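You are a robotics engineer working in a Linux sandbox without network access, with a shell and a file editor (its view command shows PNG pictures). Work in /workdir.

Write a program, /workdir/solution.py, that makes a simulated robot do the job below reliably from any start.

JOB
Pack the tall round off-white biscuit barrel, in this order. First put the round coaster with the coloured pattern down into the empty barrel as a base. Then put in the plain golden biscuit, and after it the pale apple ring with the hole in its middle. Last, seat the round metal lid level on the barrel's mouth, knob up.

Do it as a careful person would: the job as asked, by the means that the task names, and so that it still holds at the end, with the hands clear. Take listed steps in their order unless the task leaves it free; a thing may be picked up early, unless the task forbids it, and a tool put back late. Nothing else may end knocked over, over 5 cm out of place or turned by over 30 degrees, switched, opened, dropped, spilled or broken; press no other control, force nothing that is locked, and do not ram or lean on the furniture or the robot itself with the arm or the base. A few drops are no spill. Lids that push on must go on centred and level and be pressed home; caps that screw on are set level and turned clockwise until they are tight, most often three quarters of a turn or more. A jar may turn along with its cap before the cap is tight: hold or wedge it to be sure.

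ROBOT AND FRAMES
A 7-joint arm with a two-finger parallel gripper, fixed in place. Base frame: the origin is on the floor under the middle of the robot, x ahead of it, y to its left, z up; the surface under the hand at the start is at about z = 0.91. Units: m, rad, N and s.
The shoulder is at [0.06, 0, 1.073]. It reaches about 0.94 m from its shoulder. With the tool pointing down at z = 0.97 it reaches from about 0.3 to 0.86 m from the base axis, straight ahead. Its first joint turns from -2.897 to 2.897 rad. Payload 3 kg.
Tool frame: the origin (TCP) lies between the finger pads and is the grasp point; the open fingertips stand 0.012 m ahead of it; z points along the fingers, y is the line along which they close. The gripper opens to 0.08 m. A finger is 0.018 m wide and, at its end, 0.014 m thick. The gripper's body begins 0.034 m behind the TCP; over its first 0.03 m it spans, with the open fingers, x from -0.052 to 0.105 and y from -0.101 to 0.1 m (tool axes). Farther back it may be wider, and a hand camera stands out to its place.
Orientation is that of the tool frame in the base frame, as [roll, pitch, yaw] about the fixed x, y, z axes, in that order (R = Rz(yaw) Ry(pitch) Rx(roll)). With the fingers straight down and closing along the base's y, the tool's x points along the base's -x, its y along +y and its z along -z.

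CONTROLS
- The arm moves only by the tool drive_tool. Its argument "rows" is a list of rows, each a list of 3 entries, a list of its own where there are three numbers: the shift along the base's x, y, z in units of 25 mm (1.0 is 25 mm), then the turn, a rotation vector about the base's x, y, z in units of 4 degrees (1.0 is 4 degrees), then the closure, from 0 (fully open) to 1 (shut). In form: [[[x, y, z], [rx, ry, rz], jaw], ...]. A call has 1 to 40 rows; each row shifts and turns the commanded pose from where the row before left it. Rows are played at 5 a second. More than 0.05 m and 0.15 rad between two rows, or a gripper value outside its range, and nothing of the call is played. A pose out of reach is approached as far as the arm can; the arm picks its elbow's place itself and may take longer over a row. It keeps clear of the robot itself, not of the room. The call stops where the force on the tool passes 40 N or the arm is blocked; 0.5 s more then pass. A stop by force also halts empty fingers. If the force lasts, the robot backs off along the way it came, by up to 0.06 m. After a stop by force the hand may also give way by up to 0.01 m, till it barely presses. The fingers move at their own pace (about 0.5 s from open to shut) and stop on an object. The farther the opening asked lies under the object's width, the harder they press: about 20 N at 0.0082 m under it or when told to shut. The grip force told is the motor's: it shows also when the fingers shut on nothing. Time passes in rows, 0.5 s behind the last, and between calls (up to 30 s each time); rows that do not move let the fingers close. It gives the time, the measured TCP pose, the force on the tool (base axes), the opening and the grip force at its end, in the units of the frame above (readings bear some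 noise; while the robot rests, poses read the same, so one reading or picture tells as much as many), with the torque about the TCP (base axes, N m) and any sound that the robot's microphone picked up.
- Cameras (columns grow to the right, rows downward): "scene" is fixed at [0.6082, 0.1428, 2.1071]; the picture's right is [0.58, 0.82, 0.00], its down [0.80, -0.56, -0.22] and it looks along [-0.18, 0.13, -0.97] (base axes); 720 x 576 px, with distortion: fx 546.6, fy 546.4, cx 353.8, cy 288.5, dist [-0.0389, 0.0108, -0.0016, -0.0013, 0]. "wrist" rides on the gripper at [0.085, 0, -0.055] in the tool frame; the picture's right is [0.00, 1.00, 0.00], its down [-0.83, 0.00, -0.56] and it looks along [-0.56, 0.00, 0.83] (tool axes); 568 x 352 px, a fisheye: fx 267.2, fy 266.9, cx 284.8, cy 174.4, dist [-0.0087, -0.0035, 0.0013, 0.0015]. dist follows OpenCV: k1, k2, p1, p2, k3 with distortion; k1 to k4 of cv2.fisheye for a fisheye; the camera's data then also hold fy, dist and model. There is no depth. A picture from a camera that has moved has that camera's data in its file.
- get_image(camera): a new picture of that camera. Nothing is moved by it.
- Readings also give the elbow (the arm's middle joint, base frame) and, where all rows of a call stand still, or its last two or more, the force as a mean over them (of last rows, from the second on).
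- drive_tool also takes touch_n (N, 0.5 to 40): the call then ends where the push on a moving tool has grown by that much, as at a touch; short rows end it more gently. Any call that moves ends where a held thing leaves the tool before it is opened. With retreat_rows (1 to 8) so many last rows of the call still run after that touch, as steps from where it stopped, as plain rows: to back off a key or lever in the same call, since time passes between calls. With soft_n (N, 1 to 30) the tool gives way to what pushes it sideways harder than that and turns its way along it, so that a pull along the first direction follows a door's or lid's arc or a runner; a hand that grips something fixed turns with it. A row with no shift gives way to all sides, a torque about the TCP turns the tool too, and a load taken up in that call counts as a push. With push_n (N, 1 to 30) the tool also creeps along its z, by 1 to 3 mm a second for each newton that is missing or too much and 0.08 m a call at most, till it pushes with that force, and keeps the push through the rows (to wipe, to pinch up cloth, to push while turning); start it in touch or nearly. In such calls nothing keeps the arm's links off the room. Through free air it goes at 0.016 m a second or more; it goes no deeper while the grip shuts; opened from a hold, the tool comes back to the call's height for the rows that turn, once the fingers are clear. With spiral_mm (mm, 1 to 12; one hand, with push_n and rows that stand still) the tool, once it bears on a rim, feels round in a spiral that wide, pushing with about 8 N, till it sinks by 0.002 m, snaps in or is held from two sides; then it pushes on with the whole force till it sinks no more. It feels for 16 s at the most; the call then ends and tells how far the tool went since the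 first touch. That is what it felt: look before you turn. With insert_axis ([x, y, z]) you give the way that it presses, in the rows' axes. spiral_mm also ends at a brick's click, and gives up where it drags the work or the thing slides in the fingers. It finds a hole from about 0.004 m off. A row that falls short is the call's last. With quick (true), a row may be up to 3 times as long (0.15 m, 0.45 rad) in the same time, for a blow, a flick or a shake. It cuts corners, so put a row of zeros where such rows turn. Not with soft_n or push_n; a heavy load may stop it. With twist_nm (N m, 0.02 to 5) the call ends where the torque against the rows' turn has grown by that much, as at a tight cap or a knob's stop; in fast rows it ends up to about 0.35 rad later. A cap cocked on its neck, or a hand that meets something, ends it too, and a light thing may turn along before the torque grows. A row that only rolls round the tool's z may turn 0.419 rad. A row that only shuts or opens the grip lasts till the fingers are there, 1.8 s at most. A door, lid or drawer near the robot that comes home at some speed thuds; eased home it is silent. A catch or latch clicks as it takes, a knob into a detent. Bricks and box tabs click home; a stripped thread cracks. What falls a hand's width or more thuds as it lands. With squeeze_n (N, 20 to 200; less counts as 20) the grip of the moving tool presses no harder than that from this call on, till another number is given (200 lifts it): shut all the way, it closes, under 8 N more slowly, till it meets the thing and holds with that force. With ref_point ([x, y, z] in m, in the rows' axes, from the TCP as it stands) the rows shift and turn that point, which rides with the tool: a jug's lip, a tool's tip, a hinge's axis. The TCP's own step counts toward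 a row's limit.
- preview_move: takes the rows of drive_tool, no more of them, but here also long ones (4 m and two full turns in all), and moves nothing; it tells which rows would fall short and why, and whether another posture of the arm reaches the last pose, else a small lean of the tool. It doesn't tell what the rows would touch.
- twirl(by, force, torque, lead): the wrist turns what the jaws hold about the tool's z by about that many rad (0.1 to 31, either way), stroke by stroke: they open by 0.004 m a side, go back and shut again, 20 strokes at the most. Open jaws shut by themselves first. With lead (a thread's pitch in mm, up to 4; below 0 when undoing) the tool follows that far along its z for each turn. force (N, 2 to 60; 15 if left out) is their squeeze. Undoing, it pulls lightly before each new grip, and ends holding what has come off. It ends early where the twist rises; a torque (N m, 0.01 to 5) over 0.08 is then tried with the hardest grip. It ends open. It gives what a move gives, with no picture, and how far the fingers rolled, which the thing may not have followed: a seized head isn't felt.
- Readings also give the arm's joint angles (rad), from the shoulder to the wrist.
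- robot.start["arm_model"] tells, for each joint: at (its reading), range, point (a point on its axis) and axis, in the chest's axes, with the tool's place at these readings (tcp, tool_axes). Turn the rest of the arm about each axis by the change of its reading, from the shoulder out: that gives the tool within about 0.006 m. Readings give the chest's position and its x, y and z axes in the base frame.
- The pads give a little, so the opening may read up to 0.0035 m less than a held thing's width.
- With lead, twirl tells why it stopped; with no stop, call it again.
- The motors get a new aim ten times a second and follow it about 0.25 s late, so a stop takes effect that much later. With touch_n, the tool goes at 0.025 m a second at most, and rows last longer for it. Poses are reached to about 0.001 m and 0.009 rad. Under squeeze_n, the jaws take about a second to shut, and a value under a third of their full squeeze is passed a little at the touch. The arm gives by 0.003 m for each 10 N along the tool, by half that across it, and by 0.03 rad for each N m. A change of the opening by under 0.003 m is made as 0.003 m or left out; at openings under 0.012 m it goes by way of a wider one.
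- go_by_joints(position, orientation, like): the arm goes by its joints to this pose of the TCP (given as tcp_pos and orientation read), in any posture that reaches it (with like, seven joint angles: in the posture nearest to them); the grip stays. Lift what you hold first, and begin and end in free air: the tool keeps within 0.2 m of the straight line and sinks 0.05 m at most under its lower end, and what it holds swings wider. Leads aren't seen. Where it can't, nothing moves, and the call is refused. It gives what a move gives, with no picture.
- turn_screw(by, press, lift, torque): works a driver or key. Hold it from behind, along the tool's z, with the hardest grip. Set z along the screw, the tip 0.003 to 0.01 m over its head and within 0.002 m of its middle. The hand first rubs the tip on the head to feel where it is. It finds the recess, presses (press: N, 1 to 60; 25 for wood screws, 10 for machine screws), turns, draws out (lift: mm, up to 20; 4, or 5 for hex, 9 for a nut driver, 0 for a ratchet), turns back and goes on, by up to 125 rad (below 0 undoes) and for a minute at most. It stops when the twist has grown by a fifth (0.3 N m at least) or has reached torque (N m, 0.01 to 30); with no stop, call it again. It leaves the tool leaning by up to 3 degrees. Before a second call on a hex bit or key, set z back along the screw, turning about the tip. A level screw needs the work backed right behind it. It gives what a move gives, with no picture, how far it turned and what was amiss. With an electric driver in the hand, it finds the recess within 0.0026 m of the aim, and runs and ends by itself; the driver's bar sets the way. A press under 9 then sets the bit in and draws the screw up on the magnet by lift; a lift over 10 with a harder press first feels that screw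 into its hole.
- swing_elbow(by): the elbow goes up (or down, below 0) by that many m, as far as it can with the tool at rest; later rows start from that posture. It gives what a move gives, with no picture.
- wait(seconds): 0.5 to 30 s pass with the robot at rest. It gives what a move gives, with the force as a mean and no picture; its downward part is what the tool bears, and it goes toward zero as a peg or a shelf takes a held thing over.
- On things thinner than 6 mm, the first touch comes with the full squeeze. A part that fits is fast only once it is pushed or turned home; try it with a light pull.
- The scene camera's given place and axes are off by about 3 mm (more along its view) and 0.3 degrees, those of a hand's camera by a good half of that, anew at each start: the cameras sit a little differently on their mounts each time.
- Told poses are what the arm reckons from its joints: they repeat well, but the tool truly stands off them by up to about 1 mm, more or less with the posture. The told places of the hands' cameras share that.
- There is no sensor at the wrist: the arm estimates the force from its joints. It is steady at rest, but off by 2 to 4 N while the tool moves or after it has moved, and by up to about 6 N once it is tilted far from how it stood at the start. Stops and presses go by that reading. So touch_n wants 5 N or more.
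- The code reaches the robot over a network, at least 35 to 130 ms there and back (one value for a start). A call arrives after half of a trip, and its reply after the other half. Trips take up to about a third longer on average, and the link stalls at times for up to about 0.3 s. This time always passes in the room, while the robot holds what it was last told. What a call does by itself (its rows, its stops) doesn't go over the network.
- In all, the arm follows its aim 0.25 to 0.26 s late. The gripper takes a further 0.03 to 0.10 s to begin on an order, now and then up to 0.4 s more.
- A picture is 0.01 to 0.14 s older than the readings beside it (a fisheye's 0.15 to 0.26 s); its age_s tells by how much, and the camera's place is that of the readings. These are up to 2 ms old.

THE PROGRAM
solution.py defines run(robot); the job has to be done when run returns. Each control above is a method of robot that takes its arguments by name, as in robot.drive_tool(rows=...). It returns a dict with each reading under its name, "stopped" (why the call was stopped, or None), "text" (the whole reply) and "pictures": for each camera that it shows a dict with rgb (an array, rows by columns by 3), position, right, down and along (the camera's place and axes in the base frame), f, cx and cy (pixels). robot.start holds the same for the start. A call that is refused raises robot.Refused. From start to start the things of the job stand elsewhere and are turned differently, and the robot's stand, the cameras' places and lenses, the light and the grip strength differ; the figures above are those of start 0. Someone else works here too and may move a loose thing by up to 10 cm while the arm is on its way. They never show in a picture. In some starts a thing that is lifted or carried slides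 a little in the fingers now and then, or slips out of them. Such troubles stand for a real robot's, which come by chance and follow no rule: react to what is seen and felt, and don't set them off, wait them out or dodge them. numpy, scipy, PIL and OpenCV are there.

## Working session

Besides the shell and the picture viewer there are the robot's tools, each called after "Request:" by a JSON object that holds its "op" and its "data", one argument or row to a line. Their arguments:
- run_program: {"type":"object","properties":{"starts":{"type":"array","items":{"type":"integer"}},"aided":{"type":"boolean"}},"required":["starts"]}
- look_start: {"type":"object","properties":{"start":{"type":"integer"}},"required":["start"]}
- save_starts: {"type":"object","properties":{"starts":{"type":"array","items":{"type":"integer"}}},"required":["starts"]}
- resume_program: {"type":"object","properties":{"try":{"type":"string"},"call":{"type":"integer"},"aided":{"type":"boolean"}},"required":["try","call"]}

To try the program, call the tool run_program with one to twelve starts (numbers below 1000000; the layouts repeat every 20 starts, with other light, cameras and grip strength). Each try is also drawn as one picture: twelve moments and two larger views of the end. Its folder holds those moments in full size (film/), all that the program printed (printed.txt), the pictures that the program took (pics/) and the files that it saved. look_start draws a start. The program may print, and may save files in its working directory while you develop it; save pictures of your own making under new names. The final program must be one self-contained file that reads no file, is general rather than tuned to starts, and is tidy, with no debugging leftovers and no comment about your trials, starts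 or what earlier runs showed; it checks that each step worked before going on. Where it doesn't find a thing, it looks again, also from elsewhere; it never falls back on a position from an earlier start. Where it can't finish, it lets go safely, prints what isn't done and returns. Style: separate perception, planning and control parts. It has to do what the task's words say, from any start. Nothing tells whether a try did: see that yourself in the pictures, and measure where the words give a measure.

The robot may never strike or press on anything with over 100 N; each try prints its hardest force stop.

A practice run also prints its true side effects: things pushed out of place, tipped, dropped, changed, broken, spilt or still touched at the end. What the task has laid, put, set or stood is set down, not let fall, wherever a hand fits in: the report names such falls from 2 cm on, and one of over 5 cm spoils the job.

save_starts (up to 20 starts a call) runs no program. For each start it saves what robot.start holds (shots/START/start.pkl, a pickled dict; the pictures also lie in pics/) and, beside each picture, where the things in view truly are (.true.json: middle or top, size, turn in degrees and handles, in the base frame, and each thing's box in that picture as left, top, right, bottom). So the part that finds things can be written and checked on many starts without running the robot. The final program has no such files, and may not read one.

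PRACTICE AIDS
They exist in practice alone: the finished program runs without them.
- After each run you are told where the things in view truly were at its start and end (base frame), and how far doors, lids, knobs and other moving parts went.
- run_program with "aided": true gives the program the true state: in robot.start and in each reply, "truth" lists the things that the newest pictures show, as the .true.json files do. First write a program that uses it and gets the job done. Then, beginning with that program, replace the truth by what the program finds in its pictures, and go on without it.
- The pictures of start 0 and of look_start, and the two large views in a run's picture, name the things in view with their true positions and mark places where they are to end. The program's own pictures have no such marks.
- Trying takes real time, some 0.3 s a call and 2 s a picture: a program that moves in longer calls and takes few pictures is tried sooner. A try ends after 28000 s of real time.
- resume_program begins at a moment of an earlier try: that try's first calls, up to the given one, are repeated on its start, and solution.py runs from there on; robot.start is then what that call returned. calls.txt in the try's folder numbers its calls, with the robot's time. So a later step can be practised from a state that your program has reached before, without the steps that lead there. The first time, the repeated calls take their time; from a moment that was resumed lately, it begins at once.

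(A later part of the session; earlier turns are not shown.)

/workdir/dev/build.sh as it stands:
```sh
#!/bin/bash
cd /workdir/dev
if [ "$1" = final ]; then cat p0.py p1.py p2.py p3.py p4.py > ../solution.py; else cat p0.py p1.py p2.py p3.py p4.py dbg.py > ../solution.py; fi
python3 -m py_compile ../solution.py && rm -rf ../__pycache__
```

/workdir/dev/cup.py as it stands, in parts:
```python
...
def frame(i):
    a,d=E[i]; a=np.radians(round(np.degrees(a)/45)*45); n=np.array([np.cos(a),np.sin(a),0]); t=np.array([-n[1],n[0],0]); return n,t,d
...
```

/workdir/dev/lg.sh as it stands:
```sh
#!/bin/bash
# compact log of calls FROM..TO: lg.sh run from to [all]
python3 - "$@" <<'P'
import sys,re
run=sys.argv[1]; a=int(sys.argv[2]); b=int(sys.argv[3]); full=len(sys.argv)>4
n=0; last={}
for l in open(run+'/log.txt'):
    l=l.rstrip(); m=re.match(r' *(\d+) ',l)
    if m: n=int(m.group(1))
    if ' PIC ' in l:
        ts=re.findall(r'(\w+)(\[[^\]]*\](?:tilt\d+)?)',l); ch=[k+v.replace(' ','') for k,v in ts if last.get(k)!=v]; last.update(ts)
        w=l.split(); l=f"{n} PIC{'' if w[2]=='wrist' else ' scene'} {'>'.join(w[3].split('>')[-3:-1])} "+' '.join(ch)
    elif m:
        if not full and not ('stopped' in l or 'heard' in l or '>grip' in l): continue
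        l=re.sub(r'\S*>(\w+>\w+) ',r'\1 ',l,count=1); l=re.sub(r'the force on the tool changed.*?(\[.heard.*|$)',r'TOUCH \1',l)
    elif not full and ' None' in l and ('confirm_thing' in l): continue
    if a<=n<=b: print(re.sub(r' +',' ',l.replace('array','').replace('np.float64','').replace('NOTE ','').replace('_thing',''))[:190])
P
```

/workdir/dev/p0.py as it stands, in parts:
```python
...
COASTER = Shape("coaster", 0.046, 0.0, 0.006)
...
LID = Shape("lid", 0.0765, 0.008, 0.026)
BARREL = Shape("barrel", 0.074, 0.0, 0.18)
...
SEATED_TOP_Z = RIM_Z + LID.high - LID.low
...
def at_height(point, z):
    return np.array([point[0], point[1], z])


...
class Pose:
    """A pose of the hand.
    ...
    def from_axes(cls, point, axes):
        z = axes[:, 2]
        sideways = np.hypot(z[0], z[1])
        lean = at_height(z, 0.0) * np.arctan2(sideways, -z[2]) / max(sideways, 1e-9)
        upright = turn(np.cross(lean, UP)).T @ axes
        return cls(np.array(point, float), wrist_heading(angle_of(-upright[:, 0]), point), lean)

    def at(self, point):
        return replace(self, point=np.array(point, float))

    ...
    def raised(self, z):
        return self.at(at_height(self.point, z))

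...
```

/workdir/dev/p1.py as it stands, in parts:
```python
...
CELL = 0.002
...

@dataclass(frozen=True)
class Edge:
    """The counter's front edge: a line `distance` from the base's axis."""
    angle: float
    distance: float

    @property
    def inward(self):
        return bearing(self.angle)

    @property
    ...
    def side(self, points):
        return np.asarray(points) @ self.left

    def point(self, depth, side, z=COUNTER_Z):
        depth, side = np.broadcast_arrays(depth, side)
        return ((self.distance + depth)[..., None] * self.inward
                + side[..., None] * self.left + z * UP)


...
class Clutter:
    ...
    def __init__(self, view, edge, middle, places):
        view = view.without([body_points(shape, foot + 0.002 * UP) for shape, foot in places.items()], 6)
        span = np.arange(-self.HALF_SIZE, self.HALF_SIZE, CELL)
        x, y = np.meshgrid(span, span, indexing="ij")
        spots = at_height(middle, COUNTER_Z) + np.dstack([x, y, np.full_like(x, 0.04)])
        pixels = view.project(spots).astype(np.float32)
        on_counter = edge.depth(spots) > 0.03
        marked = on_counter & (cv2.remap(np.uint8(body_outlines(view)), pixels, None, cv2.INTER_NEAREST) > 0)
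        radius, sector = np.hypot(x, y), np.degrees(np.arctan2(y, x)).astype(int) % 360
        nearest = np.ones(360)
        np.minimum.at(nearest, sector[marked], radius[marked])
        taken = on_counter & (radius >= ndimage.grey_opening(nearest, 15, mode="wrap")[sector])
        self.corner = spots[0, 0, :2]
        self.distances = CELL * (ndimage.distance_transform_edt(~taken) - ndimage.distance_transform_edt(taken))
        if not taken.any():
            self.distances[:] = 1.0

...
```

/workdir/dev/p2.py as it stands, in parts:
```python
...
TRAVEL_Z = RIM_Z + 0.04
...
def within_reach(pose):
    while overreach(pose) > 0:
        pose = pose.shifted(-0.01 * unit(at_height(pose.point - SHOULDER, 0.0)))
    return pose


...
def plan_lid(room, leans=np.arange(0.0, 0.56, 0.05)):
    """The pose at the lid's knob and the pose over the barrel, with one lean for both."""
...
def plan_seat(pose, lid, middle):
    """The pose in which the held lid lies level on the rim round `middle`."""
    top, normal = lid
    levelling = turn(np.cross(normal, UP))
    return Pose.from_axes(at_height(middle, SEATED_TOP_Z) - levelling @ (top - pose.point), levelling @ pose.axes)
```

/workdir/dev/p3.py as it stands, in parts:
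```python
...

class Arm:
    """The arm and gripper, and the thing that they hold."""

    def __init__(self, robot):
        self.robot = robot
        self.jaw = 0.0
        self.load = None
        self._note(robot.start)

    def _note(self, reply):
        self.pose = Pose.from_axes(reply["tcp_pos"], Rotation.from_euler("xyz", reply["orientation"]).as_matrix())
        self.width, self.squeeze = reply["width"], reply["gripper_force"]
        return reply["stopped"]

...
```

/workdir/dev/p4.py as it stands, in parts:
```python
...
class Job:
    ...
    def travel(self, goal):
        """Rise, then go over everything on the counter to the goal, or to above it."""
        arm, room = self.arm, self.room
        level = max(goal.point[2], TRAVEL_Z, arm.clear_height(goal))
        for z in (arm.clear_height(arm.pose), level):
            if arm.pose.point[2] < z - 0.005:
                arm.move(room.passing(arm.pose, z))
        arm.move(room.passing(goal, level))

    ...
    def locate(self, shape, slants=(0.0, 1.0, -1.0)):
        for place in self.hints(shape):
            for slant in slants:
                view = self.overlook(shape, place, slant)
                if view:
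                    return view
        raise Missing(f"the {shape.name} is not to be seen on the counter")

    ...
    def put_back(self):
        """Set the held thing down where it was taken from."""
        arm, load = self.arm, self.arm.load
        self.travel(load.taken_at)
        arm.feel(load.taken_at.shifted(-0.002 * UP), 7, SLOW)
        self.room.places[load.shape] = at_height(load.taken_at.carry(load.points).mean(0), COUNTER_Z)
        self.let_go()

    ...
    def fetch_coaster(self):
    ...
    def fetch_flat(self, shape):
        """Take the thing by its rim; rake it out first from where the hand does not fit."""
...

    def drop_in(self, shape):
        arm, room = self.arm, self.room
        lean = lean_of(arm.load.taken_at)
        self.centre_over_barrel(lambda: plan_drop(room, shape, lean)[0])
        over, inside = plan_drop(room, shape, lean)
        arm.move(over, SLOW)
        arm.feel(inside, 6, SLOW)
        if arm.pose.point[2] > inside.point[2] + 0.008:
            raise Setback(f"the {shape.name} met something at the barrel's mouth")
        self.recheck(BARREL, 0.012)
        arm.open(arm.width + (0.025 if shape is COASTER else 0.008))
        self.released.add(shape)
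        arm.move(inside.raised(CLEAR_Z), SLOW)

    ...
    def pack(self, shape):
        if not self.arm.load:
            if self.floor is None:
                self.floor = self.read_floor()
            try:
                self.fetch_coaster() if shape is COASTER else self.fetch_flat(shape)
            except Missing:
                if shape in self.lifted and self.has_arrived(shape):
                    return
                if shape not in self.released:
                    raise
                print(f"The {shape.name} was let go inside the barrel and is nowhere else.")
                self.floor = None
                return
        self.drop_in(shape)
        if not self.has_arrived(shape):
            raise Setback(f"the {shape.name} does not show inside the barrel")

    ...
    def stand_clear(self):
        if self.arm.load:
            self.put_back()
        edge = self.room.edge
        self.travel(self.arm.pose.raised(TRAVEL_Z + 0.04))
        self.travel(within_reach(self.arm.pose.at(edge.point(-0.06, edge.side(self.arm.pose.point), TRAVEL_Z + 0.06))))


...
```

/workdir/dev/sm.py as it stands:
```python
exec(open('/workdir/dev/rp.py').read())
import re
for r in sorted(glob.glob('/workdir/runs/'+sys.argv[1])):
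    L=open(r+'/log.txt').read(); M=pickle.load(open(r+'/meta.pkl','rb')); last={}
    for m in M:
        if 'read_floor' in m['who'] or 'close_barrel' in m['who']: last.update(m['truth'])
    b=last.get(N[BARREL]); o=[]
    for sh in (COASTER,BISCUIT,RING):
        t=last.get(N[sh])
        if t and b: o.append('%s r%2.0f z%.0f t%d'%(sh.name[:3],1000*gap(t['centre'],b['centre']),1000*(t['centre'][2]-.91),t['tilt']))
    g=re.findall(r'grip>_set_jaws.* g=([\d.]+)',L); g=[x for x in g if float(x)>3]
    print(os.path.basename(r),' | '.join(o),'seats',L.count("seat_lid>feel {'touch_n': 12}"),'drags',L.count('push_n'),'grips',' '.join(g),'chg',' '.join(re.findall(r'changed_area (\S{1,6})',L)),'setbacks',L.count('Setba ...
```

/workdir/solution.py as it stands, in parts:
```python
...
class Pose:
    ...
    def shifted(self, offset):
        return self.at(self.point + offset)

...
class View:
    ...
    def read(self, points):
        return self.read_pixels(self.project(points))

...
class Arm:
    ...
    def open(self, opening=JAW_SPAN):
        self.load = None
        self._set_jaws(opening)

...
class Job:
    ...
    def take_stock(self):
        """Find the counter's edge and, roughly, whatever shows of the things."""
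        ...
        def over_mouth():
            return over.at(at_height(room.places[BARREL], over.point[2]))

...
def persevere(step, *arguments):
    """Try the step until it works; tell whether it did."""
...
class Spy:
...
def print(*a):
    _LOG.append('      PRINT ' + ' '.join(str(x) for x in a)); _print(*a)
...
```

Request:
{"op": "run_program", "data": {
  "starts": [200,204,207,208,212,214,216,219,217,211,202,205],
  "aided": true
}}

```text
start 200: the program ran to its end; ended at 239 s after 144 calls; force stops 0; side effects: none; picture: runs/039_start200/film.png
truly, at the start (base frame, m): coaster middle [0.263, 0.52, 0.913], turned 60.0 degrees; biscuit barrel middle [0.468, 0.468, 1.0], turned 36.0 degrees; biscuit middle [0.236, 0.652, 0.914], turned -120.0 degrees; apple ring middle [0.556, 0.173, 0.914], turned 19.0 degrees; biscuit barrel lid middle [0.728, 0.1, 0.934], turned 45.0 degrees
truly, at the end (base frame, m): biscuit barrel middle [0.468, 0.468, 1.0], turned 36.0 degrees; biscuit barrel lid middle [0.468, 0.467, 1.106], turned 83.0 degrees
truly, parts that move: kettle lid turns from 0 (shut) to 82 (open) degrees: -0 at the start, -0 to -0 on the way, -0 at the end; kettle switch turns from 0 (shut) to 14 (open) degrees: 0 at the start, 0 to 0 on the way, 0 at the end; corner cupboard door turns from 0 (shut) to 82 (open) degrees: 0 at the start, 0 to 0 on the way, 0 at the end; toaster lever slides from 0 (shut) to 70 (open) mm: -0 at the start, -0 to -0 on the way, -0 at the end; top alcove drawer slides from 0 (shut) to 400 (open) mm: 0 at the start, 0 to 0 on the way, 0 at the end; middle alcove drawer slides from 0 (shut) to 400 (open) mm: 0 at the start, 0 to 0 on the way, 0 at the end
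Setback: the coaster is no longer where it was.
The barrel is packed and closed.

start 204: the program ran to its end; ended at 415 s after 228 calls; force stops 0; side effects: none; picture: runs/039_start204/film.png
truly, at the start (base frame, m): coaster middle [0.542, 0.135, 0.913], turned -40.0 degrees; biscuit barrel middle [0.657, -0.095, 1.0], turned 12.0 degrees; biscuit middle [0.611, 0.267, 0.914], turned 136.0 degrees; apple ring middle [0.699, -0.231, 0.914], turned 88.0 degrees; biscuit barrel lid middle [0.55, -0.51, 0.934], turned 97.0 degrees
truly, at the end (base frame, m): biscuit barrel middle [0.657, -0.094, 1.0], turned 12.0 degrees; biscuit barrel lid middle [0.658, -0.094, 1.106], turned 91.0 degrees
truly, parts that move: kettle lid turns from 0 (shut) to 82 (open) degrees: -0 at the start, -0 to -0 on the way, -0 at the end; kettle switch turns from 0 (shut) to 14 (open) degrees: 0 at the start, 0 to 0 on the way, 0 at the end; corner cupboard door turns from 0 (shut) to 82 (open) degrees: 0 at the start, 0 to 0 on the way, 0 at the end; top alcove drawer slides from 0 (shut) to 400 (open) mm: 0 at the start, 0 to 0 on the way, 0 at the end; toaster lever slides from 0 (shut) to 70 (open) mm: -0 at the start, -0 to -0 on the way, -0 at the end
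Setback: the biscuit slipped out of the fingers.
Setback: the apple ring is no longer where it was.
Setback: the lid slipped out of the fingers.
The barrel is packed and closed.

start 207: the program ran to its end; ended at 236 s after 139 calls; force stops 0; side effects: none; picture: runs/039_start207/film.png
truly, at the start (base frame, m): coaster middle [0.359, 0.521, 0.913], turned -144.0 degrees; biscuit barrel middle [0.616, 0.373, 1.0], turned -42.0 degrees; biscuit middle [0.286, 0.592, 0.914], turned -49.0 degrees; apple ring middle [0.441, 0.437, 0.914], turned -35.0 degrees; biscuit barrel lid middle [0.9, 0.095, 0.934], turned 104.0 degrees
truly, at the end (base frame, m): biscuit barrel middle [0.617, 0.373, 1.0], turned -42.0 degrees; biscuit barrel lid middle [0.617, 0.373, 1.106], turned 150.0 degrees
truly, parts that move: kettle lid turns from 0 (shut) to 82 (open) degrees: -0 at the start, -0 to -0 on the way, -0 at the end; top alcove drawer slides from 0 (shut) to 400 (open) mm: 0 at the start, 0 to 0 on the way, 0 at the end; kettle switch turns from 0 (shut) to 14 (open) degrees: 0 at the start, 0 to 0 on the way, 0 at the end; corner cupboard door turns from 0 (shut) to 82 (open) degrees: 0 at the start, 0 to 0 on the way, 0 at the end; toaster lever slides from 0 (shut) to 70 (open) mm: -0 at the start, -0 to -0 on the way, -0 at the end
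Setback: the coaster is no longer where it was.
The barrel is packed and closed.

start 208: the program ran to its end; ended at 264 s after 153 calls; force stops 0; side effects: none; picture: runs/039_start208/film.png
truly, at the start (base frame, m): coaster middle [0.371, 0.45, 0.913], turned 111.0 degrees; biscuit barrel middle [0.498, 0.58, 1.0], turned 148.0 degrees; biscuit middle [0.292, 0.542, 0.914], turned -107.0 degrees; apple ring middle [0.534, 0.363, 0.914], turned 69.0 degrees; biscuit barrel lid middle [0.718, 0.192, 0.934], turned -50.0 degrees
truly, at the end (base frame, m): biscuit barrel middle [0.498, 0.58, 1.0], turned 148.0 degrees; biscuit barrel lid middle [0.498, 0.58, 1.106], turned -15.0 degrees
truly, parts that move: kettle lid turns from 0 (shut) to 82 (open) degrees: -0 at the start, -0 to -0 on the way, -0 at the end; kettle switch turns from 0 (shut) to 14 (open) degrees: 0 at the start, 0 to 0 on the way, 0 at the end; top alcove drawer slides from 0 (shut) to 400 (open) mm: 0 at the start, 0 to 0 on the way, 0 at the end; toaster lever slides from 0 (shut) to 70 (open) mm: -0 at the start, -0 to -0 on the way, -0 at the end; middle alcove drawer slides from 0 (shut) to 400 (open) mm: 0 at the start, 0 to 0 on the way, 0 at the end
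Setback: the apple ring slipped out of the fingers.
The barrel is packed and closed.

start 212: the program ran to its end; ended at 214 s after 133 calls; force stops 0; side effects: none; picture: runs/039_start212/film.png
truly, at the start (base frame, m): coaster middle [0.247, 0.596, 0.913], turned 61.0 degrees; biscuit barrel middle [0.41, 0.485, 1.0], turned -121.0 degrees; biscuit middle [0.169, 0.684, 0.914], turned 24.0 degrees; apple ring middle [0.622, 0.43, 0.914], turned -115.0 degrees; biscuit barrel lid middle [0.667, 0.242, 0.934], turned 6.0 degrees
truly, at the end (base frame, m): biscuit barrel middle [0.41, 0.485, 1.0], turned -120.0 degrees; biscuit barrel lid middle [0.41, 0.484, 1.106], turned 37.0 degrees
truly, parts that move: kettle lid turns from 0 (shut) to 82 (open) degrees: -0 at the start, -0 to -0 on the way, -0 at the end; corner cupboard door turns from 0 (shut) to 82 (open) degrees: 0 at the start, 0 to 0 on the way, 0 at the end; top alcove drawer slides from 0 (shut) to 400 (open) mm: 0 at the start, 0 to 0 on the way, 0 at the end; kettle switch turns from 0 (shut) to 14 (open) degrees: 0 at the start, 0 to 0 on the way, 0 at the end; toaster lever slides from 0 (shut) to 70 (open) mm: -0 at the start, -0 to -0 on the way, -0 at the end
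The barrel is packed and closed.

start 214: the program ran to its end; ended at 214 s after 132 calls; force stops 0; side effects: none; picture: runs/039_start214/film.png
truly, at the start (base frame, m): coaster middle [0.593, 0.195, 0.913], turned 28.0 degrees; biscuit barrel middle [0.745, -0.029, 1.0], turned -117.0 degrees; biscuit middle [0.591, 0.027, 0.914], turned 165.0 degrees; apple ring middle [0.604, -0.226, 0.914], turned -12.0 degrees; biscuit barrel lid middle [0.659, -0.532, 0.934], turned 47.0 degrees
truly, at the end (base frame, m): biscuit barrel middle [0.745, -0.029, 1.0], turned -117.0 degrees; biscuit barrel lid middle [0.745, -0.028, 1.106], turned 94.0 degrees
truly, parts that move: kettle lid turns from 0 (shut) to 82 (open) degrees: -0 at the start, -0 to -0 on the way, -0 at the end; kettle switch turns from 0 (shut) to 14 (open) degrees: 0 at the start, 0 to 0 on the way, 0 at the end; corner cupboard door turns from 0 (shut) to 82 (open) degrees: 0 at the start, 0 to 0 on the way, 0 at the end; top alcove drawer slides from 0 (shut) to 400 (open) mm: 0 at the start, 0 to 0 on the way, 0 at the end; toaster lever slides from 0 (shut) to 70 (open) mm: -0 at the start, -0 to -0 on the way, -0 at the end; middle alcove drawer slides from 0 (shut) to 400 (open) mm: 0 at the start, 0 to 0 on the way, 0 at the end
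The barrel is packed and closed.

start 216: the program ran to its end; ended at 237 s after 144 calls; force stops 0; side effects: none; picture: runs/039_start216/film.png
truly, at the start (base frame, m): coaster middle [0.262, 0.54, 0.913], turned -131.0 degrees; biscuit barrel middle [0.476, 0.452, 1.0], turned 74.0 degrees; biscuit middle [0.247, 0.698, 0.914], turned -159.0 degrees; apple ring middle [0.528, 0.274, 0.914], turned -3.0 degrees; biscuit barrel lid middle [0.735, 0.198, 0.934], turned 106.0 degrees
truly, at the end (base frame, m): biscuit barrel middle [0.477, 0.452, 1.0], turned 73.0 degrees; biscuit barrel lid middle [0.477, 0.451, 1.106], turned 135.0 degrees
truly, parts that move: kettle lid turns from 0 (shut) to 82 (open) degrees: -0 at the start, -0 to -0 on the way, -0 at the end; corner cupboard door turns from 0 (shut) to 82 (open) degrees: 0 at the start, 0 to 0 on the way, 0 at the end; top alcove drawer slides from 0 (shut) to 400 (open) mm: 0 at the start, 0 to 0 on the way, 0 at the end; kettle switch turns from 0 (shut) to 14 (open) degrees: 0 at the start, 0 to 0 on the way, 0 at the end; toaster lever slides from 0 (shut) to 70 (open) mm: -0 at the start, -0 to -0 on the way, -0 at the end; middle alcove drawer slides from 0 (shut) to 400 (open) mm: 0 at the start, 0 to 0 on the way, 0 at the end
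Setback: the biscuit is no longer where it was.
The barrel is packed and closed.

start 219: the program ran to its end; ended at 272 s after 164 calls; force stops 0; side effects: none; picture: runs/039_start219/film.png
truly, at the start (base frame, m): coaster middle [0.321, 0.532, 0.913], turned -134.0 degrees; biscuit barrel middle [0.447, 0.402, 1.0], turned -23.0 degrees; biscuit middle [0.287, 0.653, 0.914], turned 133.0 degrees; apple ring middle [0.577, 0.23, 0.914], turned -125.0 degrees; biscuit barrel lid middle [0.744, 0.136, 0.934], turned 156.0 degrees
truly, at the end (base frame, m): biscuit barrel middle [0.434, 0.461, 1.0], turned -24.0 degrees; biscuit barrel lid middle [0.433, 0.461, 1.106], turned -169.0 degrees
truly, parts that move: corner cupboard door turns from 0 (shut) to 82 (open) degrees: 0 at the start, 0 to 0 on the way, 0 at the end; kettle lid turns from 0 (shut) to 82 (open) degrees: -0 at the start, -0 to -0 on the way, -0 at the end; top alcove drawer slides from 0 (shut) to 400 (open) mm: 0 at the start, 0 to 0 on the way, 0 at the end; toaster lever slides from 0 (shut) to 70 (open) mm: -0 at the start, -0 to -0 on the way, -0 at the end; middle alcove drawer slides from 0 (shut) to 400 (open) mm: 0 at the start, 0 to 0 on the way, 0 at the end
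Setback: the lid slipped out of the fingers.
The barrel is packed and closed.

start 217: the program ran to its end; ended at 240 s after 150 calls; force stops 0; side effects: none; picture: runs/039_start217/film.png
truly, at the start (base frame, m): coaster middle [0.331, 0.679, 0.913], turned -125.0 degrees; biscuit barrel middle [0.451, 0.555, 1.0], turned -115.0 degrees; biscuit middle [0.244, 0.75, 0.914], turned -66.0 degrees; apple ring middle [0.596, 0.371, 0.914], turned -57.0 degrees; biscuit barrel lid middle [0.715, 0.288, 0.934], turned -39.0 degrees
truly, at the end (base frame, m): biscuit barrel middle [0.449, 0.555, 1.0], turned -115.0 degrees; biscuit barrel lid middle [0.448, 0.555, 1.106], turned -9.0 degrees
truly, parts that move: kettle lid turns from 0 (shut) to 82 (open) degrees: -0 at the start, -0 to -0 on the way, -0 at the end; corner cupboard door turns from 0 (shut) to 82 (open) degrees: 0 at the start, 0 to 0 on the way, 0 at the end; kettle switch turns from 0 (shut) to 14 (open) degrees: 0 at the start, 0 to 0 on the way, 0 at the end; toaster lever slides from 0 (shut) to 70 (open) mm: -0 at the start, -0 to -0 on the way, -0 at the end; top alcove drawer slides from 0 (shut) to 400 (open) mm: 0 at the start, 0 to 0 on the way, 0 at the end; middle alcove drawer slides from 0 (shut) to 400 (open) mm: 0 at the start, 0 to 0 on the way, 0 at the end
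Setback: the coaster is no longer where it was.
The barrel is packed and closed.

start 211: the program ran to its end; ended at 221 s after 132 calls; force stops 0; side effects: none; picture: runs/039_start211/film.png
truly, at the start (base frame, m): coaster middle [0.34, 0.537, 0.913], turned 45.0 degrees; biscuit barrel middle [0.48, 0.431, 1.0], turned -159.0 degrees; biscuit middle [0.229, 0.602, 0.914], turned -71.0 degrees; apple ring middle [0.72, 0.318, 0.914], turned 58.0 degrees; biscuit barrel lid middle [0.835, 0.102, 0.934], turned -32.0 degrees
truly, at the end (base frame, m): biscuit barrel middle [0.48, 0.431, 1.0], turned -159.0 degrees; biscuit barrel lid middle [0.48, 0.431, 1.106], turned 3.0 degrees
truly, parts that move: kettle lid turns from 0 (shut) to 82 (open) degrees: -0 at the start, -0 to -0 on the way, -0 at the end; corner cupboard door turns from 0 (shut) to 82 (open) degrees: 0 at the start, 0 to 0 on the way, 0 at the end; top alcove drawer slides from 0 (shut) to 400 (open) mm: 0 at the start, 0 to 0 on the way, 0 at the end; toaster lever slides from 0 (shut) to 70 (open) mm: -0 at the start, -0 to -0 on the way, -0 at the end; kettle switch turns from 0 (shut) to 14 (open) degrees: 0 at the start, 0 to 0 on the way, 0 at the end; middle alcove drawer slides from 0 (shut) to 400 (open) mm: 0 at the start, 0 to 0 on the way, 0 at the end
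The barrel is packed and closed.

start 202: the program ran to its end; ended at 235 s after 141 calls; force stops 0; side effects: none; picture: runs/039_start202/film.png
truly, at the start (base frame, m): coaster middle [0.267, 0.5, 0.913], turned 137.0 degrees; biscuit barrel middle [0.455, 0.37, 1.0], turned -48.0 degrees; biscuit middle [0.199, 0.59, 0.914], turned -45.0 degrees; apple ring middle [0.515, 0.218, 0.914], turned 45.0 degrees; biscuit barrel lid middle [0.71, 0.129, 0.934], turned -46.0 degrees; bowl middle [0.148, 0.714, 0.958], turned 45.0 degrees
truly, at the end (base frame, m): biscuit barrel middle [0.455, 0.37, 1.0], turned -48.0 degrees; biscuit barrel lid middle [0.455, 0.37, 1.106], turned -17.0 degrees
truly, parts that move: kettle lid turns from 0 (shut) to 82 (open) degrees: -0 at the start, -0 to -0 on the way, -0 at the end; corner cupboard door turns from 0 (shut) to 82 (open) degrees: 0 at the start, 0 to 0 on the way, 0 at the end; top alcove drawer slides from 0 (shut) to 400 (open) mm: 0 at the start, 0 to 0 on the way, 0 at the end; toaster lever slides from 0 (shut) to 70 (open) mm: -0 at the start, -0 to -0 on the way, -0 at the end; kettle switch turns from 0 (shut) to 14 (open) degrees: 0 at the start, 0 to 0 on the way, 0 at the end; middle alcove drawer slides from 0 (shut) to 400 (open) mm: 0 at the start, 0 to 0 on the way, 0 at the end
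Setback: the apple ring is no longer where it was.
The barrel is packed and closed.

start 205: the program ran to its end; ended at 253 s after 151 calls; force stops 0; side effects: none; picture: runs/039_start205/film.png
truly, at the start (base frame, m): coaster middle [0.301, 0.557, 0.913], turned 148.0 degrees; biscuit barrel middle [0.501, 0.49, 1.0], turned -84.0 degrees; biscuit middle [0.238, 0.65, 0.914], turned -46.0 degrees; apple ring middle [0.528, 0.283, 0.914], turned -90.0 degrees; biscuit barrel lid middle [0.772, 0.154, 0.934], turned -155.0 degrees
truly, at the end (base frame, m): biscuit barrel middle [0.501, 0.49, 1.0], turned -84.0 degrees; biscuit barrel lid middle [0.502, 0.49, 1.106], turned -122.0 degrees
truly, parts that move: kettle lid turns from 0 (shut) to 82 (open) degrees: -0 at the start, -0 to -0 on the way, -0 at the end; corner cupboard door turns from 0 (shut) to 82 (open) degrees: 0 at the start, 0 to 0 on the way, 0 at the end; kettle switch turns from 0 (shut) to 14 (open) degrees: 0 at the start, 0 to 0 on the way, 0 at the end; top alcove drawer slides from 0 (shut) to 400 (open) mm: 0 at the start, 0 to 0 on the way, 0 at the end; toaster lever slides from 0 (shut) to 70 (open) mm: -0 at the start, -0 to -0 on the way, -0 at the end; middle alcove drawer slides from 0 (shut) to 400 (open) mm: 0 at the start, 0 to 0 on the way, 0 at the end
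Setback: the biscuit slipped out of the fingers.
The barrel is packed and closed.
```

```bash
cd /workdir; python3 dev/sm.py '039*'; grep -c plan_rake runs/039*/log.txt; cat runs/039_start204/printed.txt; ls runs/039_start204; bash dev/lg.sh runs/039_start204 40 240 | grep -v '^ confirm' | cut -c1-170
```

```text
039_start200 coa r24 z7 t0 | bis r 1 z14 t0 | app r 2 z22 t0 seats 2 drags 1 grips 23.6 6.9 7.6 23.4 chg 0.0048 0.0037 0.0042 setbacks 1
039_start202 coa r23 z7 t0 | bis r 2 z14 t0 | app r 2 z22 t0 seats 1 drags 1 grips 37.8 9.7 11.7 38.3 chg 0.0048 0.0039 0.0044 setbacks 1
039_start204 coa r20 z7 t0 | bis r 4 z14 t0 | app r 2 z22 t0 seats 2 drags 1 grips 37.1 6.9 11.1 37.1 37.3 chg 0.0052 0.0038 0.0042 setbacks 3
039_start205 coa r21 z7 t0 | bis r 2 z14 t0 | app r 2 z22 t0 seats 1 drags 1 grips 43.4 7.8 9.4 12.6 43.2 chg 0.0049 0.0038 0.0042 setbacks 1
039_start207 coa r23 z7 t0 | bis r 1 z14 t0 | app r 2 z22 t0 seats 1 drags 1 grips 23.7 5.0 5.3 23.6 chg 0.0050 0.0039 0.0040 setbacks 1
039_start208 coa r23 z7 t0 | bis r 1 z14 t0 | app r 6 z22 t0 seats 1 drags 1 grips 36.6 6.2 6.4 8.3 36.7 chg 0.0044 0.0039 0.0048 setbacks 1
039_start211 coa r23 z7 t0 | bis r 1 z14 t0 | app r 4 z22 t0 seats 1 drags 1 grips 22.8 4.7 4.6 22.8 chg 0.0046 0.0039 0.0042 setbacks 0
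039_start212 coa r20 z7 t0 | bis r 2 z14 t0 | app r 2 z22 t0 seats 2 drags 1 grips 24.3 5.5 8.2 23.9 chg 0.0050 0.0037 0.0045 setbacks 0
039_start214 coa r22 z7 t0 | bis r 2 z14 t0 | app r 1 z22 t0 seats 1 drags 1 grips 44.1 12.4 14.3 44.4 chg 0.0047 0.0039 0.0043 setbacks 0
039_start216 coa r22 z7 t0 | bis r 3 z14 t0 | app r 4 z22 t0 seats 2 drags 1 grips 30.0 8.2 11.2 29.9 chg 0.0049 0.0038 0.0042 setbacks 1
039_start217 coa r23 z7 t0 | bis r 3 z14 t0 | app r 3 z22 t0 seats 2 drags 1 grips 23.6 6.4 11.4 24.0 chg 0.0049 0.0038 0.0043 setbacks 1
039_start219 coa r22 z7 t0 | bis r 2 z14 t0 | app r 2 z22 t0 seats 2 drags 1 grips 42.4 10.5 7.0 42.5 42.0 chg 0.0047 0.0037 0.0042 setbacks 1
runs/039_start200/log.txt:0
runs/039_start202/log.txt:0
runs/039_start204/log.txt:2
runs/039_start205/log.txt:0
runs/039_start207/log.txt:0
runs/039_start208/log.txt:0
runs/039_start211/log.txt:0
runs/039_start212/log.txt:0
runs/039_start214/log.txt:0
runs/039_start216/log.txt:0
runs/039_start217/log.txt:0
runs/039_start219/log.txt:0
Setback: the biscuit slipped out of the fingers.
Setback: the apple ring is no longer where it was.
Setback: the lid slipped out of the fingers.
The barrel is packed and closed.
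calls.txt
film
film.png
log.txt
meta.pkl
pics
printed.txt
solution.py
41 PIC read_floor>centre_over_barrel coaster[0.637,-0.093,0.917]
 changed_area 0.005216
44 PIC locate>overlook 
 find lid None
 find apple ring None
 find biscuit [0.613 0.2661 0.91 ]
 plan_grip Pose(point=([0.613 , 0.2661, 0.9241]), heading=(0.9331445329032312), lean=([0.1786, 0.241 , 0. ]))
50 PIC hover_over>recheck 
 52 [97] touch_down>feel {'touch_n': 5} p=[0.6158, 0.2683, 0.9253] F=[1.1, -0.3, -1.5] w=0.08 g=0.2 stopped in row 20: TOUCH 
53 PIC touch_down>recheck 
 55 [99] _set_jaws>_work_jaws {'squeeze_n': 20} p=[0.6156, 0.2684, 0.9262] F=[1.4, 0.2, -2.6] w=0.0648 g=0.0
 56 [100] _set_jaws>_work_jaws {'squeeze_n': 20} p=[0.6156, 0.2684, 0.9263] F=[1.4, 0.2, -2.6] w=0.0608 g=6.9
60 PIC drop_in>centre_over_barrel biscuit[0.654,-0.091,1.124]tilt3
62 PIC drop_in>centre_over_barrel biscuit[0.655,-0.097,1.124]tilt3
 64 [110] drop_in>feel {'touch_n': 6} p=[0.6593, -0.0964, 1.0884] F=[0.9, -1.2, -0.8] w=0.0588 g=0.1 stopped in row 6: the held thing left the tool; the commanded pose is
 PRINT Setback: the biscuit slipped out of the fingers.
70 PIC locate>hints biscuit[0.653,-0.095,0.924]
 find biscuit None
72 PIC scene locate>hints 
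 find biscuit None
74 PIC locate>hints 
 find biscuit None
76 PIC scene locate>hints 
 find biscuit None
78 PIC locate>hints 
 find biscuit None
80 PIC scene locate>hints 
 find biscuit None
82 PIC read_floor>centre_over_barrel 
 changed_area 0.0038239999999999997
85 PIC locate>overlook 
 find apple ring [ 0.7014 -0.2336 0.91 ]
 plan_grip Pose(point=([ 0.7014, -0.2336, 0.9239]), heading=(1.9474215423698875), lean=([-0.0919, 0.2325, 0. ]))
90 PIC hover_over>recheck ring[0.75,-0.2,0.914]
 PRINT Setback: the apple ring is no longer where it was.
94 PIC locate>overlook 
 find apple ring [ 0.7524 -0.2027 0.91 ]
 plan_grip Pose(point=([ 0.7524, -0.2027, 0.9241]), heading=(1.6567219392417787), lean=([-0.0257, 0.2989, 0. ]))
 plan_rake (Pose(point=([ 0.6964, -0.2319, 0.9315]), heading=(1.804968541504857), lean=([-0.0464, 0.1945, 0. ])), ([-0.0294, -0.0523, 0. ]))
99 PIC hover_over>recheck 
102 PIC fetch_flat>rake 
104 PIC fetch_flat>rake 
106 PIC fetch_flat>rake 
108 PIC fetch_flat>rake ring[0.749,-0.201,0.914]
110 PIC fetch_flat>rake ring[0.745,-0.208,0.914]
112 PIC fetch_flat>rake ring[0.719,-0.254,0.914]
116 PIC locate>overlook 
 find apple ring [ 0.7221 -0.2564 0.91 ]
 plan_grip Pose(point=([ 0.7221, -0.2564, 0.9239]), heading=(2.102236830922049), lean=([-0.1267, 0.2155, 0. ]))
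 plan_rake (Pose(point=([ 0.6593, -0.2604, 0.9315]), heading=(1.3807074141303535), lean=([0.0378, 0.1964, 0. ])), ([-0.0475, -0.0367, 0. ]))
121 PIC hover_over>recheck 
124 PIC fetch_flat>rake 
126 PIC fetch_flat>rake 
128 PIC fetch_flat>rake 
130 PIC fetch_flat>rake 
132 PIC fetch_flat>rake ring[0.715,-0.257,0.914]
134 PIC fetch_flat>rake ring[0.674,-0.289,0.914]
138 PIC locate>overlook 
 find apple ring [ 0.6749 -0.2931 0.91 ]
 plan_grip Pose(point=([ 0.6749, -0.2931, 0.9239]), heading=(0.6375543727883373), lean=([0.2009, 0.1488, 0. ]))
143 PIC hover_over>recheck 
145 [292] touch_down>feel {'touch_n': 5} p=[0.6773, -0.2897, 0.9251] F=[2.8, 0.8, -1.9] w=0.08 g=0.0 stopped in row 20: TOUCH 
146 PIC touch_down>recheck 
148 [294] _set_jaws>_work_jaws {'squeeze_n': 20} p=[0.6773, -0.2896, 0.9262] F=[2.4, 0.7, -2.9] w=0.0708 g=0.1
149 [296] _set_jaws>_work_jaws {'squeeze_n': 20} p=[0.6773, -0.2897, 0.9262] F=[2.5, 0.6, -2.9] w=0.0656 g=11.1
153 PIC drop_in>centre_over_barrel ring[0.658,-0.094,1.122]
156 PIC drop_in>recheck ring[0.658,-0.096,1.068]
157 [306] _set_jaws>_work_jaws p=[0.6605, -0.0966, 1.0807] F=[1.1, 0.5, -1.9] w=0.0736 g=0.0 ['heard: thud']
161 PIC read_floor>centre_over_barrel ring[0.658,-0.096,0.932]
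 changed_area 0.004275999999999999
164 PIC locate>overlook 
 find lid [ 0.5541 -0.5136 0.91 ]
 plan_lid [Pose(point=([ 0.5541, -0.5136, 0.9484]), heading=(-0.04939914697899961), lean=([ 0.0499, -0.0025, 0. ])), Pose(point=([ 0.6596, -0.0935, 1.1544]), heading=(-0.
166 PIC fetch_lid>centre_over_barrel 
169 PIC locate>overlook 
 find lid [ 0.5509 -0.5162 0.91 ]
 plan_lid [Pose(point=([ 0.5509, -0.5162, 0.9484]), heading=(-0.05474121039492863), lean=([ 0.0499, -0.0027, 0. ])), Pose(point=([ 0.6605, -0.0956, 1.1544]), heading=(-0.
175 PIC hover_over>recheck 
177 [342] touch_down>feel {'touch_n': 5} p=[0.5527, -0.5127, 0.9496] F=[1.6, 0.2, -1.5] w=0.0796 g=0.1 stopped in row 33: TOUCH 
178 PIC touch_down>recheck 
180 [345] _set_jaws>_work_jaws {'squeeze_n': 200} p=[0.5526, -0.5125, 0.9506] F=[1.8, 0.4, -1.5] w=0.0248 g=37.1
181 PIC fetch_lid>recheck lid[0.55,-0.512,0.934]
 gauge [ 0.552 -0.5132 0.9363 -0.0042 0.0025 1. ]
183 [348] move>stroke p=[0.5527, -0.5117, 1.087] F=[0.3, 0.3, -2.3] w=0.0 g=29.2 stopped in row 4: the held thing left the tool; the commanded pose is now the measured on
 PRINT Setback: the lid slipped out of the fingers.
189 PIC close_barrel>lid_on_barrel lid[0.55,-0.51,0.934]
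 gauge None
 gauge None
 gauge None
192 PIC locate>hints 
 find lid [ 0.5481 -0.511 0.91 ]
194 PIC locate>overlook 
 find lid [ 0.5554 -0.5129 0.91 ]
 plan_lid [Pose(point=([ 0.5554, -0.5129, 0.9492]), heading=(-1.443753459714799), lean=([ 0.019 , -0.1488, 0. ])), Pose(point=([ 0.6605, -0.0956, 1.1552]), heading=(-0.14
196 PIC fetch_lid>centre_over_barrel 
199 PIC locate>overlook 
 find lid [ 0.5504 -0.5155 0.91 ]
 plan_lid [Pose(point=([ 0.5504, -0.5155, 0.9492]), heading=(-0.054608888015174606), lean=([ 0.1498, -0.0082, 0. ])), Pose(point=([ 0.6611, -0.0933, 1.1552]), heading=(-0
204 PIC hover_over>recheck 
206 [388] touch_down>feel {'touch_n': 5} p=[0.5524, -0.5121, 0.9504] F=[1.1, -0.4, -1.5] w=0.08 g=0.1 stopped in row 33: TOUCH 
207 PIC touch_down>recheck 
209 [390] _set_jaws>_work_jaws {'squeeze_n': 200} p=[0.5522, -0.5119, 0.9515] F=[1.5, -0.4, -2.3] w=0.0248 g=37.3
210 PIC fetch_lid>recheck lid[0.55,-0.511,0.934]
 gauge [ 0.5521 -0.5126 0.9367 -0.0039 0.0024 1. ]
214 PIC seat_lid>gauge_lid lid[0.659,-0.092,1.143]
 gauge [ 0.662 -0.094 1.1452 -0.0031 0.0001 1. ]
216 [402] seat_lid>feel {'touch_n': 6} p=[0.6607, -0.0929, 1.1312] F=[1.4, -1.2, -0.5] w=0.0248 g=36.9 stopped in row 7: TOUCH 
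217 [404] seat_lid>feel {'touch_n': 12} p=[0.6611, -0.0929, 1.1303] F=[0.2, -0.6, -1.4] w=0.0248 g=37.1 stopped in row 6: TOUCH 
218 PIC seat_lid>gauge_lid ring[0.659,-0.096,0.932] lid[0.659,-0.092,1.113]tilt2
 gauge [ 0.6613 -0.0934 1.1147 -0.0117 -0.024 0.9996]
221 PIC seat_lid>gauge_lid coaster[0.637,-0.092,0.917] barrel[0.657,-0.094,1.0] biscuit[0.653,-0.094,0.924] ring[0.659,-0.095,0.932] lid[0.658,-0.094,1.106]
 gauge [ 0.6601 -0.0955 1.1078 0.003 0.0026 1. ]
224 PIC close_barrel>gauge_lid 
 gauge [ 0.6602 -0.0954 1.1076 0.0037 0.0045 1. ]
 PRINT The barrel is packed and closed.
```

```bash
cd /workdir; cp -r dev/bak4 /tmp/bak4 2>/dev/null; mkdir -p dev/bak5; cp dev/p?.py dev/bak5/; grep -h Setback runs/0{2,3}*/printed.txt | sort | uniq -c | sort -rn; bash dev/build.sh final; python3 -m pyflakes solution.py 2>&1 | head; python3 - <<'P'
import ast,re,collections
src=open('/workdir/solution.py').read(); t=ast.parse(src)
names=collections.Counter(re.findall(r'[A-Za-z_]\w*',src))
defs=set()
for n in ast.walk(t):
    if isinstance(n,(ast.FunctionDef,ast.ClassDef)): defs.add(n.name)
    if isinstance(n,ast.Name) and isinstance(n.ctx,ast.Store): defs.add(n.id)
    if isinstance(n,ast.Attribute) and isinstance(n.ctx,ast.Store): defs.add(n.attr)
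print('once:',[d for d in defs if names[d]<2])
for f in ast.walk(t):
    if isinstance(f,ast.FunctionDef):
        st={n.id for n in ast.walk(f) if isinstance(n,ast.Name) and isinstance(n.ctx,ast.Store)}|{a.arg for a in f.args.args}
        ld={n.id for n in ast.walk(f) if isinstance(n,ast.Name) and isinstance(n.ctx,ast.Load)}
        if st-ld-{'_','self','cls'}: print(f.name,st-ld-{'_','self','cls'})
print([(i+1,len(l)) for i,l in enumerate(src.split('\n')) if len(l)>110])
P
```

```text
     14 Setback: the hand met something on its way down.
      7 Setback: the coaster is no longer where it was.
      6 Setback: the biscuit slipped out of the fingers.
      6 Setback: the biscuit is no longer where it was.
      6 Setback: the barrel is not to be seen on the counter.
      5 Setback: the coaster is not to be seen on the counter.
      5 Setback: the arm was stopped on its way.
      4 Setback: the lid slipped out of the fingers.
      4 Setback: the jaws did not get hold of the biscuit.
      4 Setback: the apple ring slipped out of the fingers.
      3 Setback: the lid is no longer where it was.
      2 Setback: the apple ring is no longer where it was.
      1 Setback: the lid does not sink into the barrel's mouth.
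      1 Setback: the coaster slipped out of the fingers.
      1 Setback: the coaster met something at the barrel's mouth.
      1 Setback: the biscuit is not to be seen on the counter.
python3.13: No module named pyflakes
once: ['run']
[(584, 112), (885, 114), (912, 114), (1415, 119)]
```

View /workdir/start0/pics/000_scene.png

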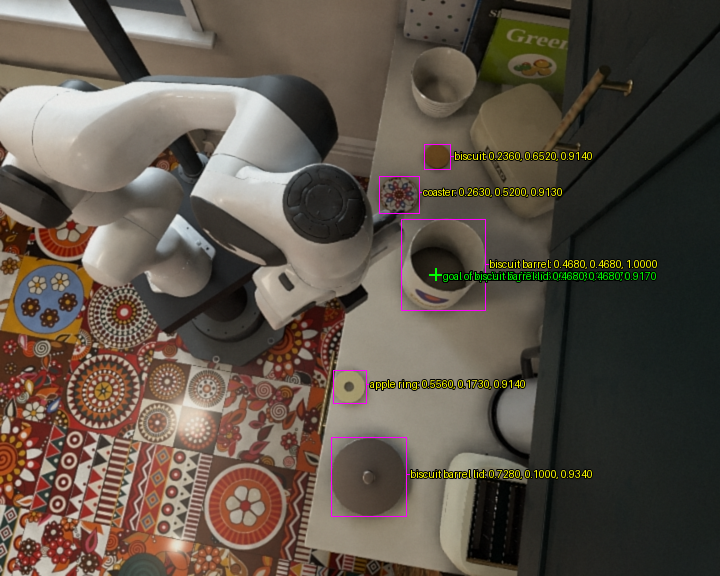

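```bash
cd /workdir; python3 - <<'P'
import re
def sub(f,a,b):
    s=open(f).read(); assert s.count(a)==1,(f,a,s.count(a)); open(f,'w').write(s.replace(a,b))
sub('dev/p4.py','''                self.fetch_coaster() if shape is COASTER else self.fetch_flat(shape)
''','''                self.fetch(shape)
''')
sub('dev/p4.py','''    def drop_in(self, shape):
''','''    def fetch(self, shape):
        if shape is COASTER:
            self.fetch_coaster()
        else:
            self.fetch_flat(shape)

    def drop_in(self, shape):
''')
sub('dev/p4.py','''        arm, room = self.arm, self.room
        self.locate(LID)
        _, over = plan_lid(room)
''','''        arm, room = self.arm, self.room
        if BARREL not in room.places:
            self.locate(BARREL)
        self.locate(LID)
        _, over = plan_lid(room)
''')
sub('dev/p4.py','''        if self.arm.load:
            self.put_back()
        edge = self.room.edge
        self.travel(self.arm.pose.raised(TRAVEL_Z + 0.04))
        self.travel(within_reach(self.arm.pose.at(edge.point(-0.06, edge.side(self.arm.pose.point), TRAVEL_Z + 0.06))))
''','''        """Set down whatever is still held, and take the hand back from the counter."""
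        arm, edge = self.arm, self.room.edge
        if arm.load:
            self.put_back()
        self.travel(arm.pose.raised(TRAVEL_Z + 0.04))
        self.travel(within_reach(arm.pose.at(edge.point(-0.06, edge.side(arm.pose.point), TRAVEL_Z + 0.06))))
''')
sub('dev/p1.py','''        self.distances = CELL * (ndimage.distance_transform_edt(~taken) - ndimage.distance_transform_edt(taken))
''','''        outer, inner = (ndimage.distance_transform_edt(cells) for cells in (~taken, taken))
        self.distances = CELL * (outer - inner)
''')
sub('dev/p2.py','''    return Pose.from_axes(at_height(middle, SEATED_TOP_Z) - levelling @ (top - pose.point), levelling @ pose.axes)
''','''    point = at_height(middle, SEATED_TOP_Z) - levelling @ (top - pose.point)
    return Pose.from_axes(point, levelling @ pose.axes)
''')
sub('dev/p3.py','''        self.pose = Pose.from_axes(reply["tcp_pos"], Rotation.from_euler("xyz", reply["orientation"]).as_matrix())
''','''        axes = Rotation.from_euler("xyz", reply["orientation"]).as_matrix()
        self.pose = Pose.from_axes(reply["tcp_pos"], axes)
''')
load='''@dataclass(frozen=True)
class Load:
    """A held thing: the pose and opening at the grip, and its body in the tool frame."""
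    shape: Shape
    taken_at: Pose
    width: float
    points: np.ndarray


'''
sub('dev/p3.py',load,'')
sub('dev/p3.py','class Arm:\n',load+'class Arm:\n')
P
tail -5 dev/p3.py | cat -A | tail -4
for r in runs/0{28,37,39}*; do python3 - $r <<'P'
import pickle,sys,numpy as np
M=pickle.load(open(sys.argv[1]+'/meta.pkl','rb')); last=None
for m in M:
    t=m['truth'].get('biscuit barrel')
    if t:
        c=np.array(t['centre'])
        if last is not None and np.linalg.norm(c-last)>0.02: print(sys.argv[1],m['n'],m['who'][-60:],np.linalg.norm(c-last).round(3))
        last=c
P
done; grep -n "PIC.*read_floor" runs/039_start212/log.txt | cut -c1-80; ls dev/x*.py; cat dev/x9.py
```

```text
                view.hide(self.pose.carry(self.load.points))$
        return view$
$
$
runs/037_start101 3 pack>read_floor>centre_over_barrel>look 0.086
runs/037_start111 3 pack>read_floor>centre_over_barrel>look 0.065
runs/039_start219 3 pack>read_floor>centre_over_barrel>look 0.059
9:  3 PIC wrist pack>read_floor>centre_over_barrel>look coaster[0.247, 0.596, 0.
71: 41 PIC wrist pack>has_arrived>read_floor>centre_over_barrel>look coaster[0.3
111: 68 PIC wrist pack>has_arrived>read_floor>centre_over_barrel>look coaster[0.
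148: 95 PIC wrist pack>has_arrived>read_floor>centre_over_barrel>look coaster[0.
dev/x1.py
dev/x2.py
dev/x3.py
dev/x4.py
dev/x5.py
dev/x6.py
dev/x7.py
dev/x8.py
dev/x9.py

def run(robot):
    spy=Spy(robot); job=Job(spy); arm=job.arm
    def tr(name):
        return [(t['centre'],t['tilt']) for t in _META[-1]['truth'].values() if t['name']==name]
    try:
        job.take_stock(); room=job.room; e=room.edge; persevere(job.locate,BARREL); persevere(job.fetch_coaster)
        s=e.side(arm.load.taken_at.point)-0.03
        p=Pose(e.point(0.07,s,COASTER_CARRY_Z),wrist_heading(e.angle+np.pi/2,e.point(0.07,s)),-0.35*e.inward)
        arm.move(p.at(e.point(0.1,s,COASTER_CARRY_Z))); arm.move(p.at(e.point(0.1,s,COUNTER_Z+.11)),touch_n=10)
        arm.feel(p.at(e.point(0.1,s,COUNTER_Z+.082)),5); arm.open(.04); arm.move(arm.pose.shifted(.03*e.inward+.06*UP),SLOW)
        place=e.point(0.1,s)
        for sl in (1.7,0,-1.5):
            job.travel(plan_look(room,place,sl)); arm.look(); print(tr('coaster'))
        c=at_height(tr('coaster')[0][0],COUNTER_Z)
        for pose in plan_survey(room):
            job.travel(pose); arm.look(); arm.look('scene')
        arm.open(PRESS_OPENING)
        for h in (0,1.2,-1.2):
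            p=Pose(c+.016*e.inward+.036*UP,wrist_heading(e.angle+h,c),np.zeros(3))
            try: job.descend(p); arm.look(); arm.move(p.shifted(-.017*UP),SLOW); arm.look()
            except Setback as s: print(s)
    except Setback as s: print(s)
    finally:
        open('log.txt', 'w').write('\n'.join(_LOG) + '\n'); pickle.dump(_META, open('meta.pkl', 'wb'))
```

```bash
cd /workdir; cat > dev/x10.py <<'P'

_OFFS = [0.10, 0.05, 0.02]
def run(robot):
    spy=Spy(robot); job=Job(spy)
    real=Job.seat_lid
    def wrong(self):
        if _OFFS:
            d=_OFFS.pop(0); print('offset',d)
            self.over_mouth=self.over_mouth.shifted(d*self.room.edge.left)
            self.travel(self.over_mouth)
        real(self)
    Job.seat_lid=wrong
    try:
        job.take_stock(); print(persevere(job.close_barrel)); persevere(job.stand_clear)
    finally:
        open('log.txt', 'w').write('\n'.join(_LOG) + '\n'); pickle.dump(_META, open('meta.pkl', 'wb'))
P
bash dev/build.sh; cat dev/x10.py >> solution.py; sed -n 94,97p runs/039_start212/calls.txt
```

```text
94 156.7 s drive_tool
95 156.7 s get_image
96 157.9 s drive_tool
97 161.2 s drive_tool
```

Request:
{"op": "resume_program", "data": {
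  "try": "runs/039_start212",
  "call": 97,
  "aided": true
}}

```text
start 212: the program ran to its end; ended at 478 s after 204 calls; force stops 0; side effects: none; picture: runs/040_start212/film.png
truly, at the start (base frame, m): coaster middle [0.247, 0.596, 0.913], turned 61.0 degrees; biscuit barrel middle [0.41, 0.485, 1.0], turned -121.0 degrees; biscuit middle [0.169, 0.684, 0.914], turned 24.0 degrees; apple ring middle [0.622, 0.43, 0.914], turned -115.0 degrees; biscuit barrel lid middle [0.667, 0.242, 0.934], turned 6.0 degrees
truly, at the end (base frame, m): biscuit barrel middle [0.411, 0.485, 1.0], turned -121.0 degrees; biscuit barrel lid middle [0.41, 0.485, 1.106], turned 38.0 degrees
truly, parts that move: kettle lid turns from 0 (shut) to 82 (open) degrees: -0 at the start, -0 to -0 on the way, -0 at the end; corner cupboard door turns from 0 (shut) to 82 (open) degrees: 0 at the start, 0 to 0 on the way, 0 at the end; top alcove drawer slides from 0 (shut) to 400 (open) mm: 0 at the start, 0 to 0 on the way, 0 at the end; kettle switch turns from 0 (shut) to 14 (open) degrees: 0 at the start, 0 to 0 on the way, 0 at the end; middle alcove drawer slides from 0 (shut) to 400 (open) mm: 0 at the start, 0 to 0 on the way, 0 at the end; toaster lever slides from 0 (shut) to 70 (open) mm: -0 at the start, -0 to -0 on the way, -0 at the end
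offset 0.1
Setback: the lid does not sink into the barrel's mouth.
offset 0.05
Setback: the lid does not sink into the barrel's mouth.
offset 0.02
Setback: the lid does not sink into the barrel's mouth.
True
```

```bash
cd /workdir; bash dev/build.sh final; wc -l solution.py; grep -nE "open\(['\"]|pickle|truth|dbg|TODO|start [0-9]|runs/" solution.py; grep -n "#" solution.py | grep -v "====" | cut -c1-140; md5sum solution.py
```

```text
1455 solution.py
19:# Measures and poses
41:FOOD = {BISCUIT: 0.0014, RING: 0.005}    # the jaws close this far under its width
138:# Perception
361:    elif shape is not LID:  # its side and its top are of one colour
462:    # The biscuit and the coaster's cork back differ in size alone.
613:# Planning
624:# A wall cupboard overhangs the counter: depth and height from which it and
625:# its handles are in the wrist's way.
634:PERCH_DEPTH = 0.013     # the coaster's middle behind the edge, for the pinch
891:# Control
895:FAST, SLOW, CREEP = 0.035, 0.008, 0.002     # metres per row
897:LEAST_HOLD = 2.5                            # newtons
1021:# The job
1041:    # ---- getting about -------------------------------------------------------
1060:    # ---- keeping track of things ---------------------------------------------
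1153:    # ---- taking and leaving --------------------------------------------------
1232:    # ---- the coaster ---------------------------------------------------------
1275:    # ---- the steps -----------------------------------------------------------
1339:    # ---- the lid -------------------------------------------------------------
4a23b12cdef68c8e19a32bb3978f26bd  solution.py
```

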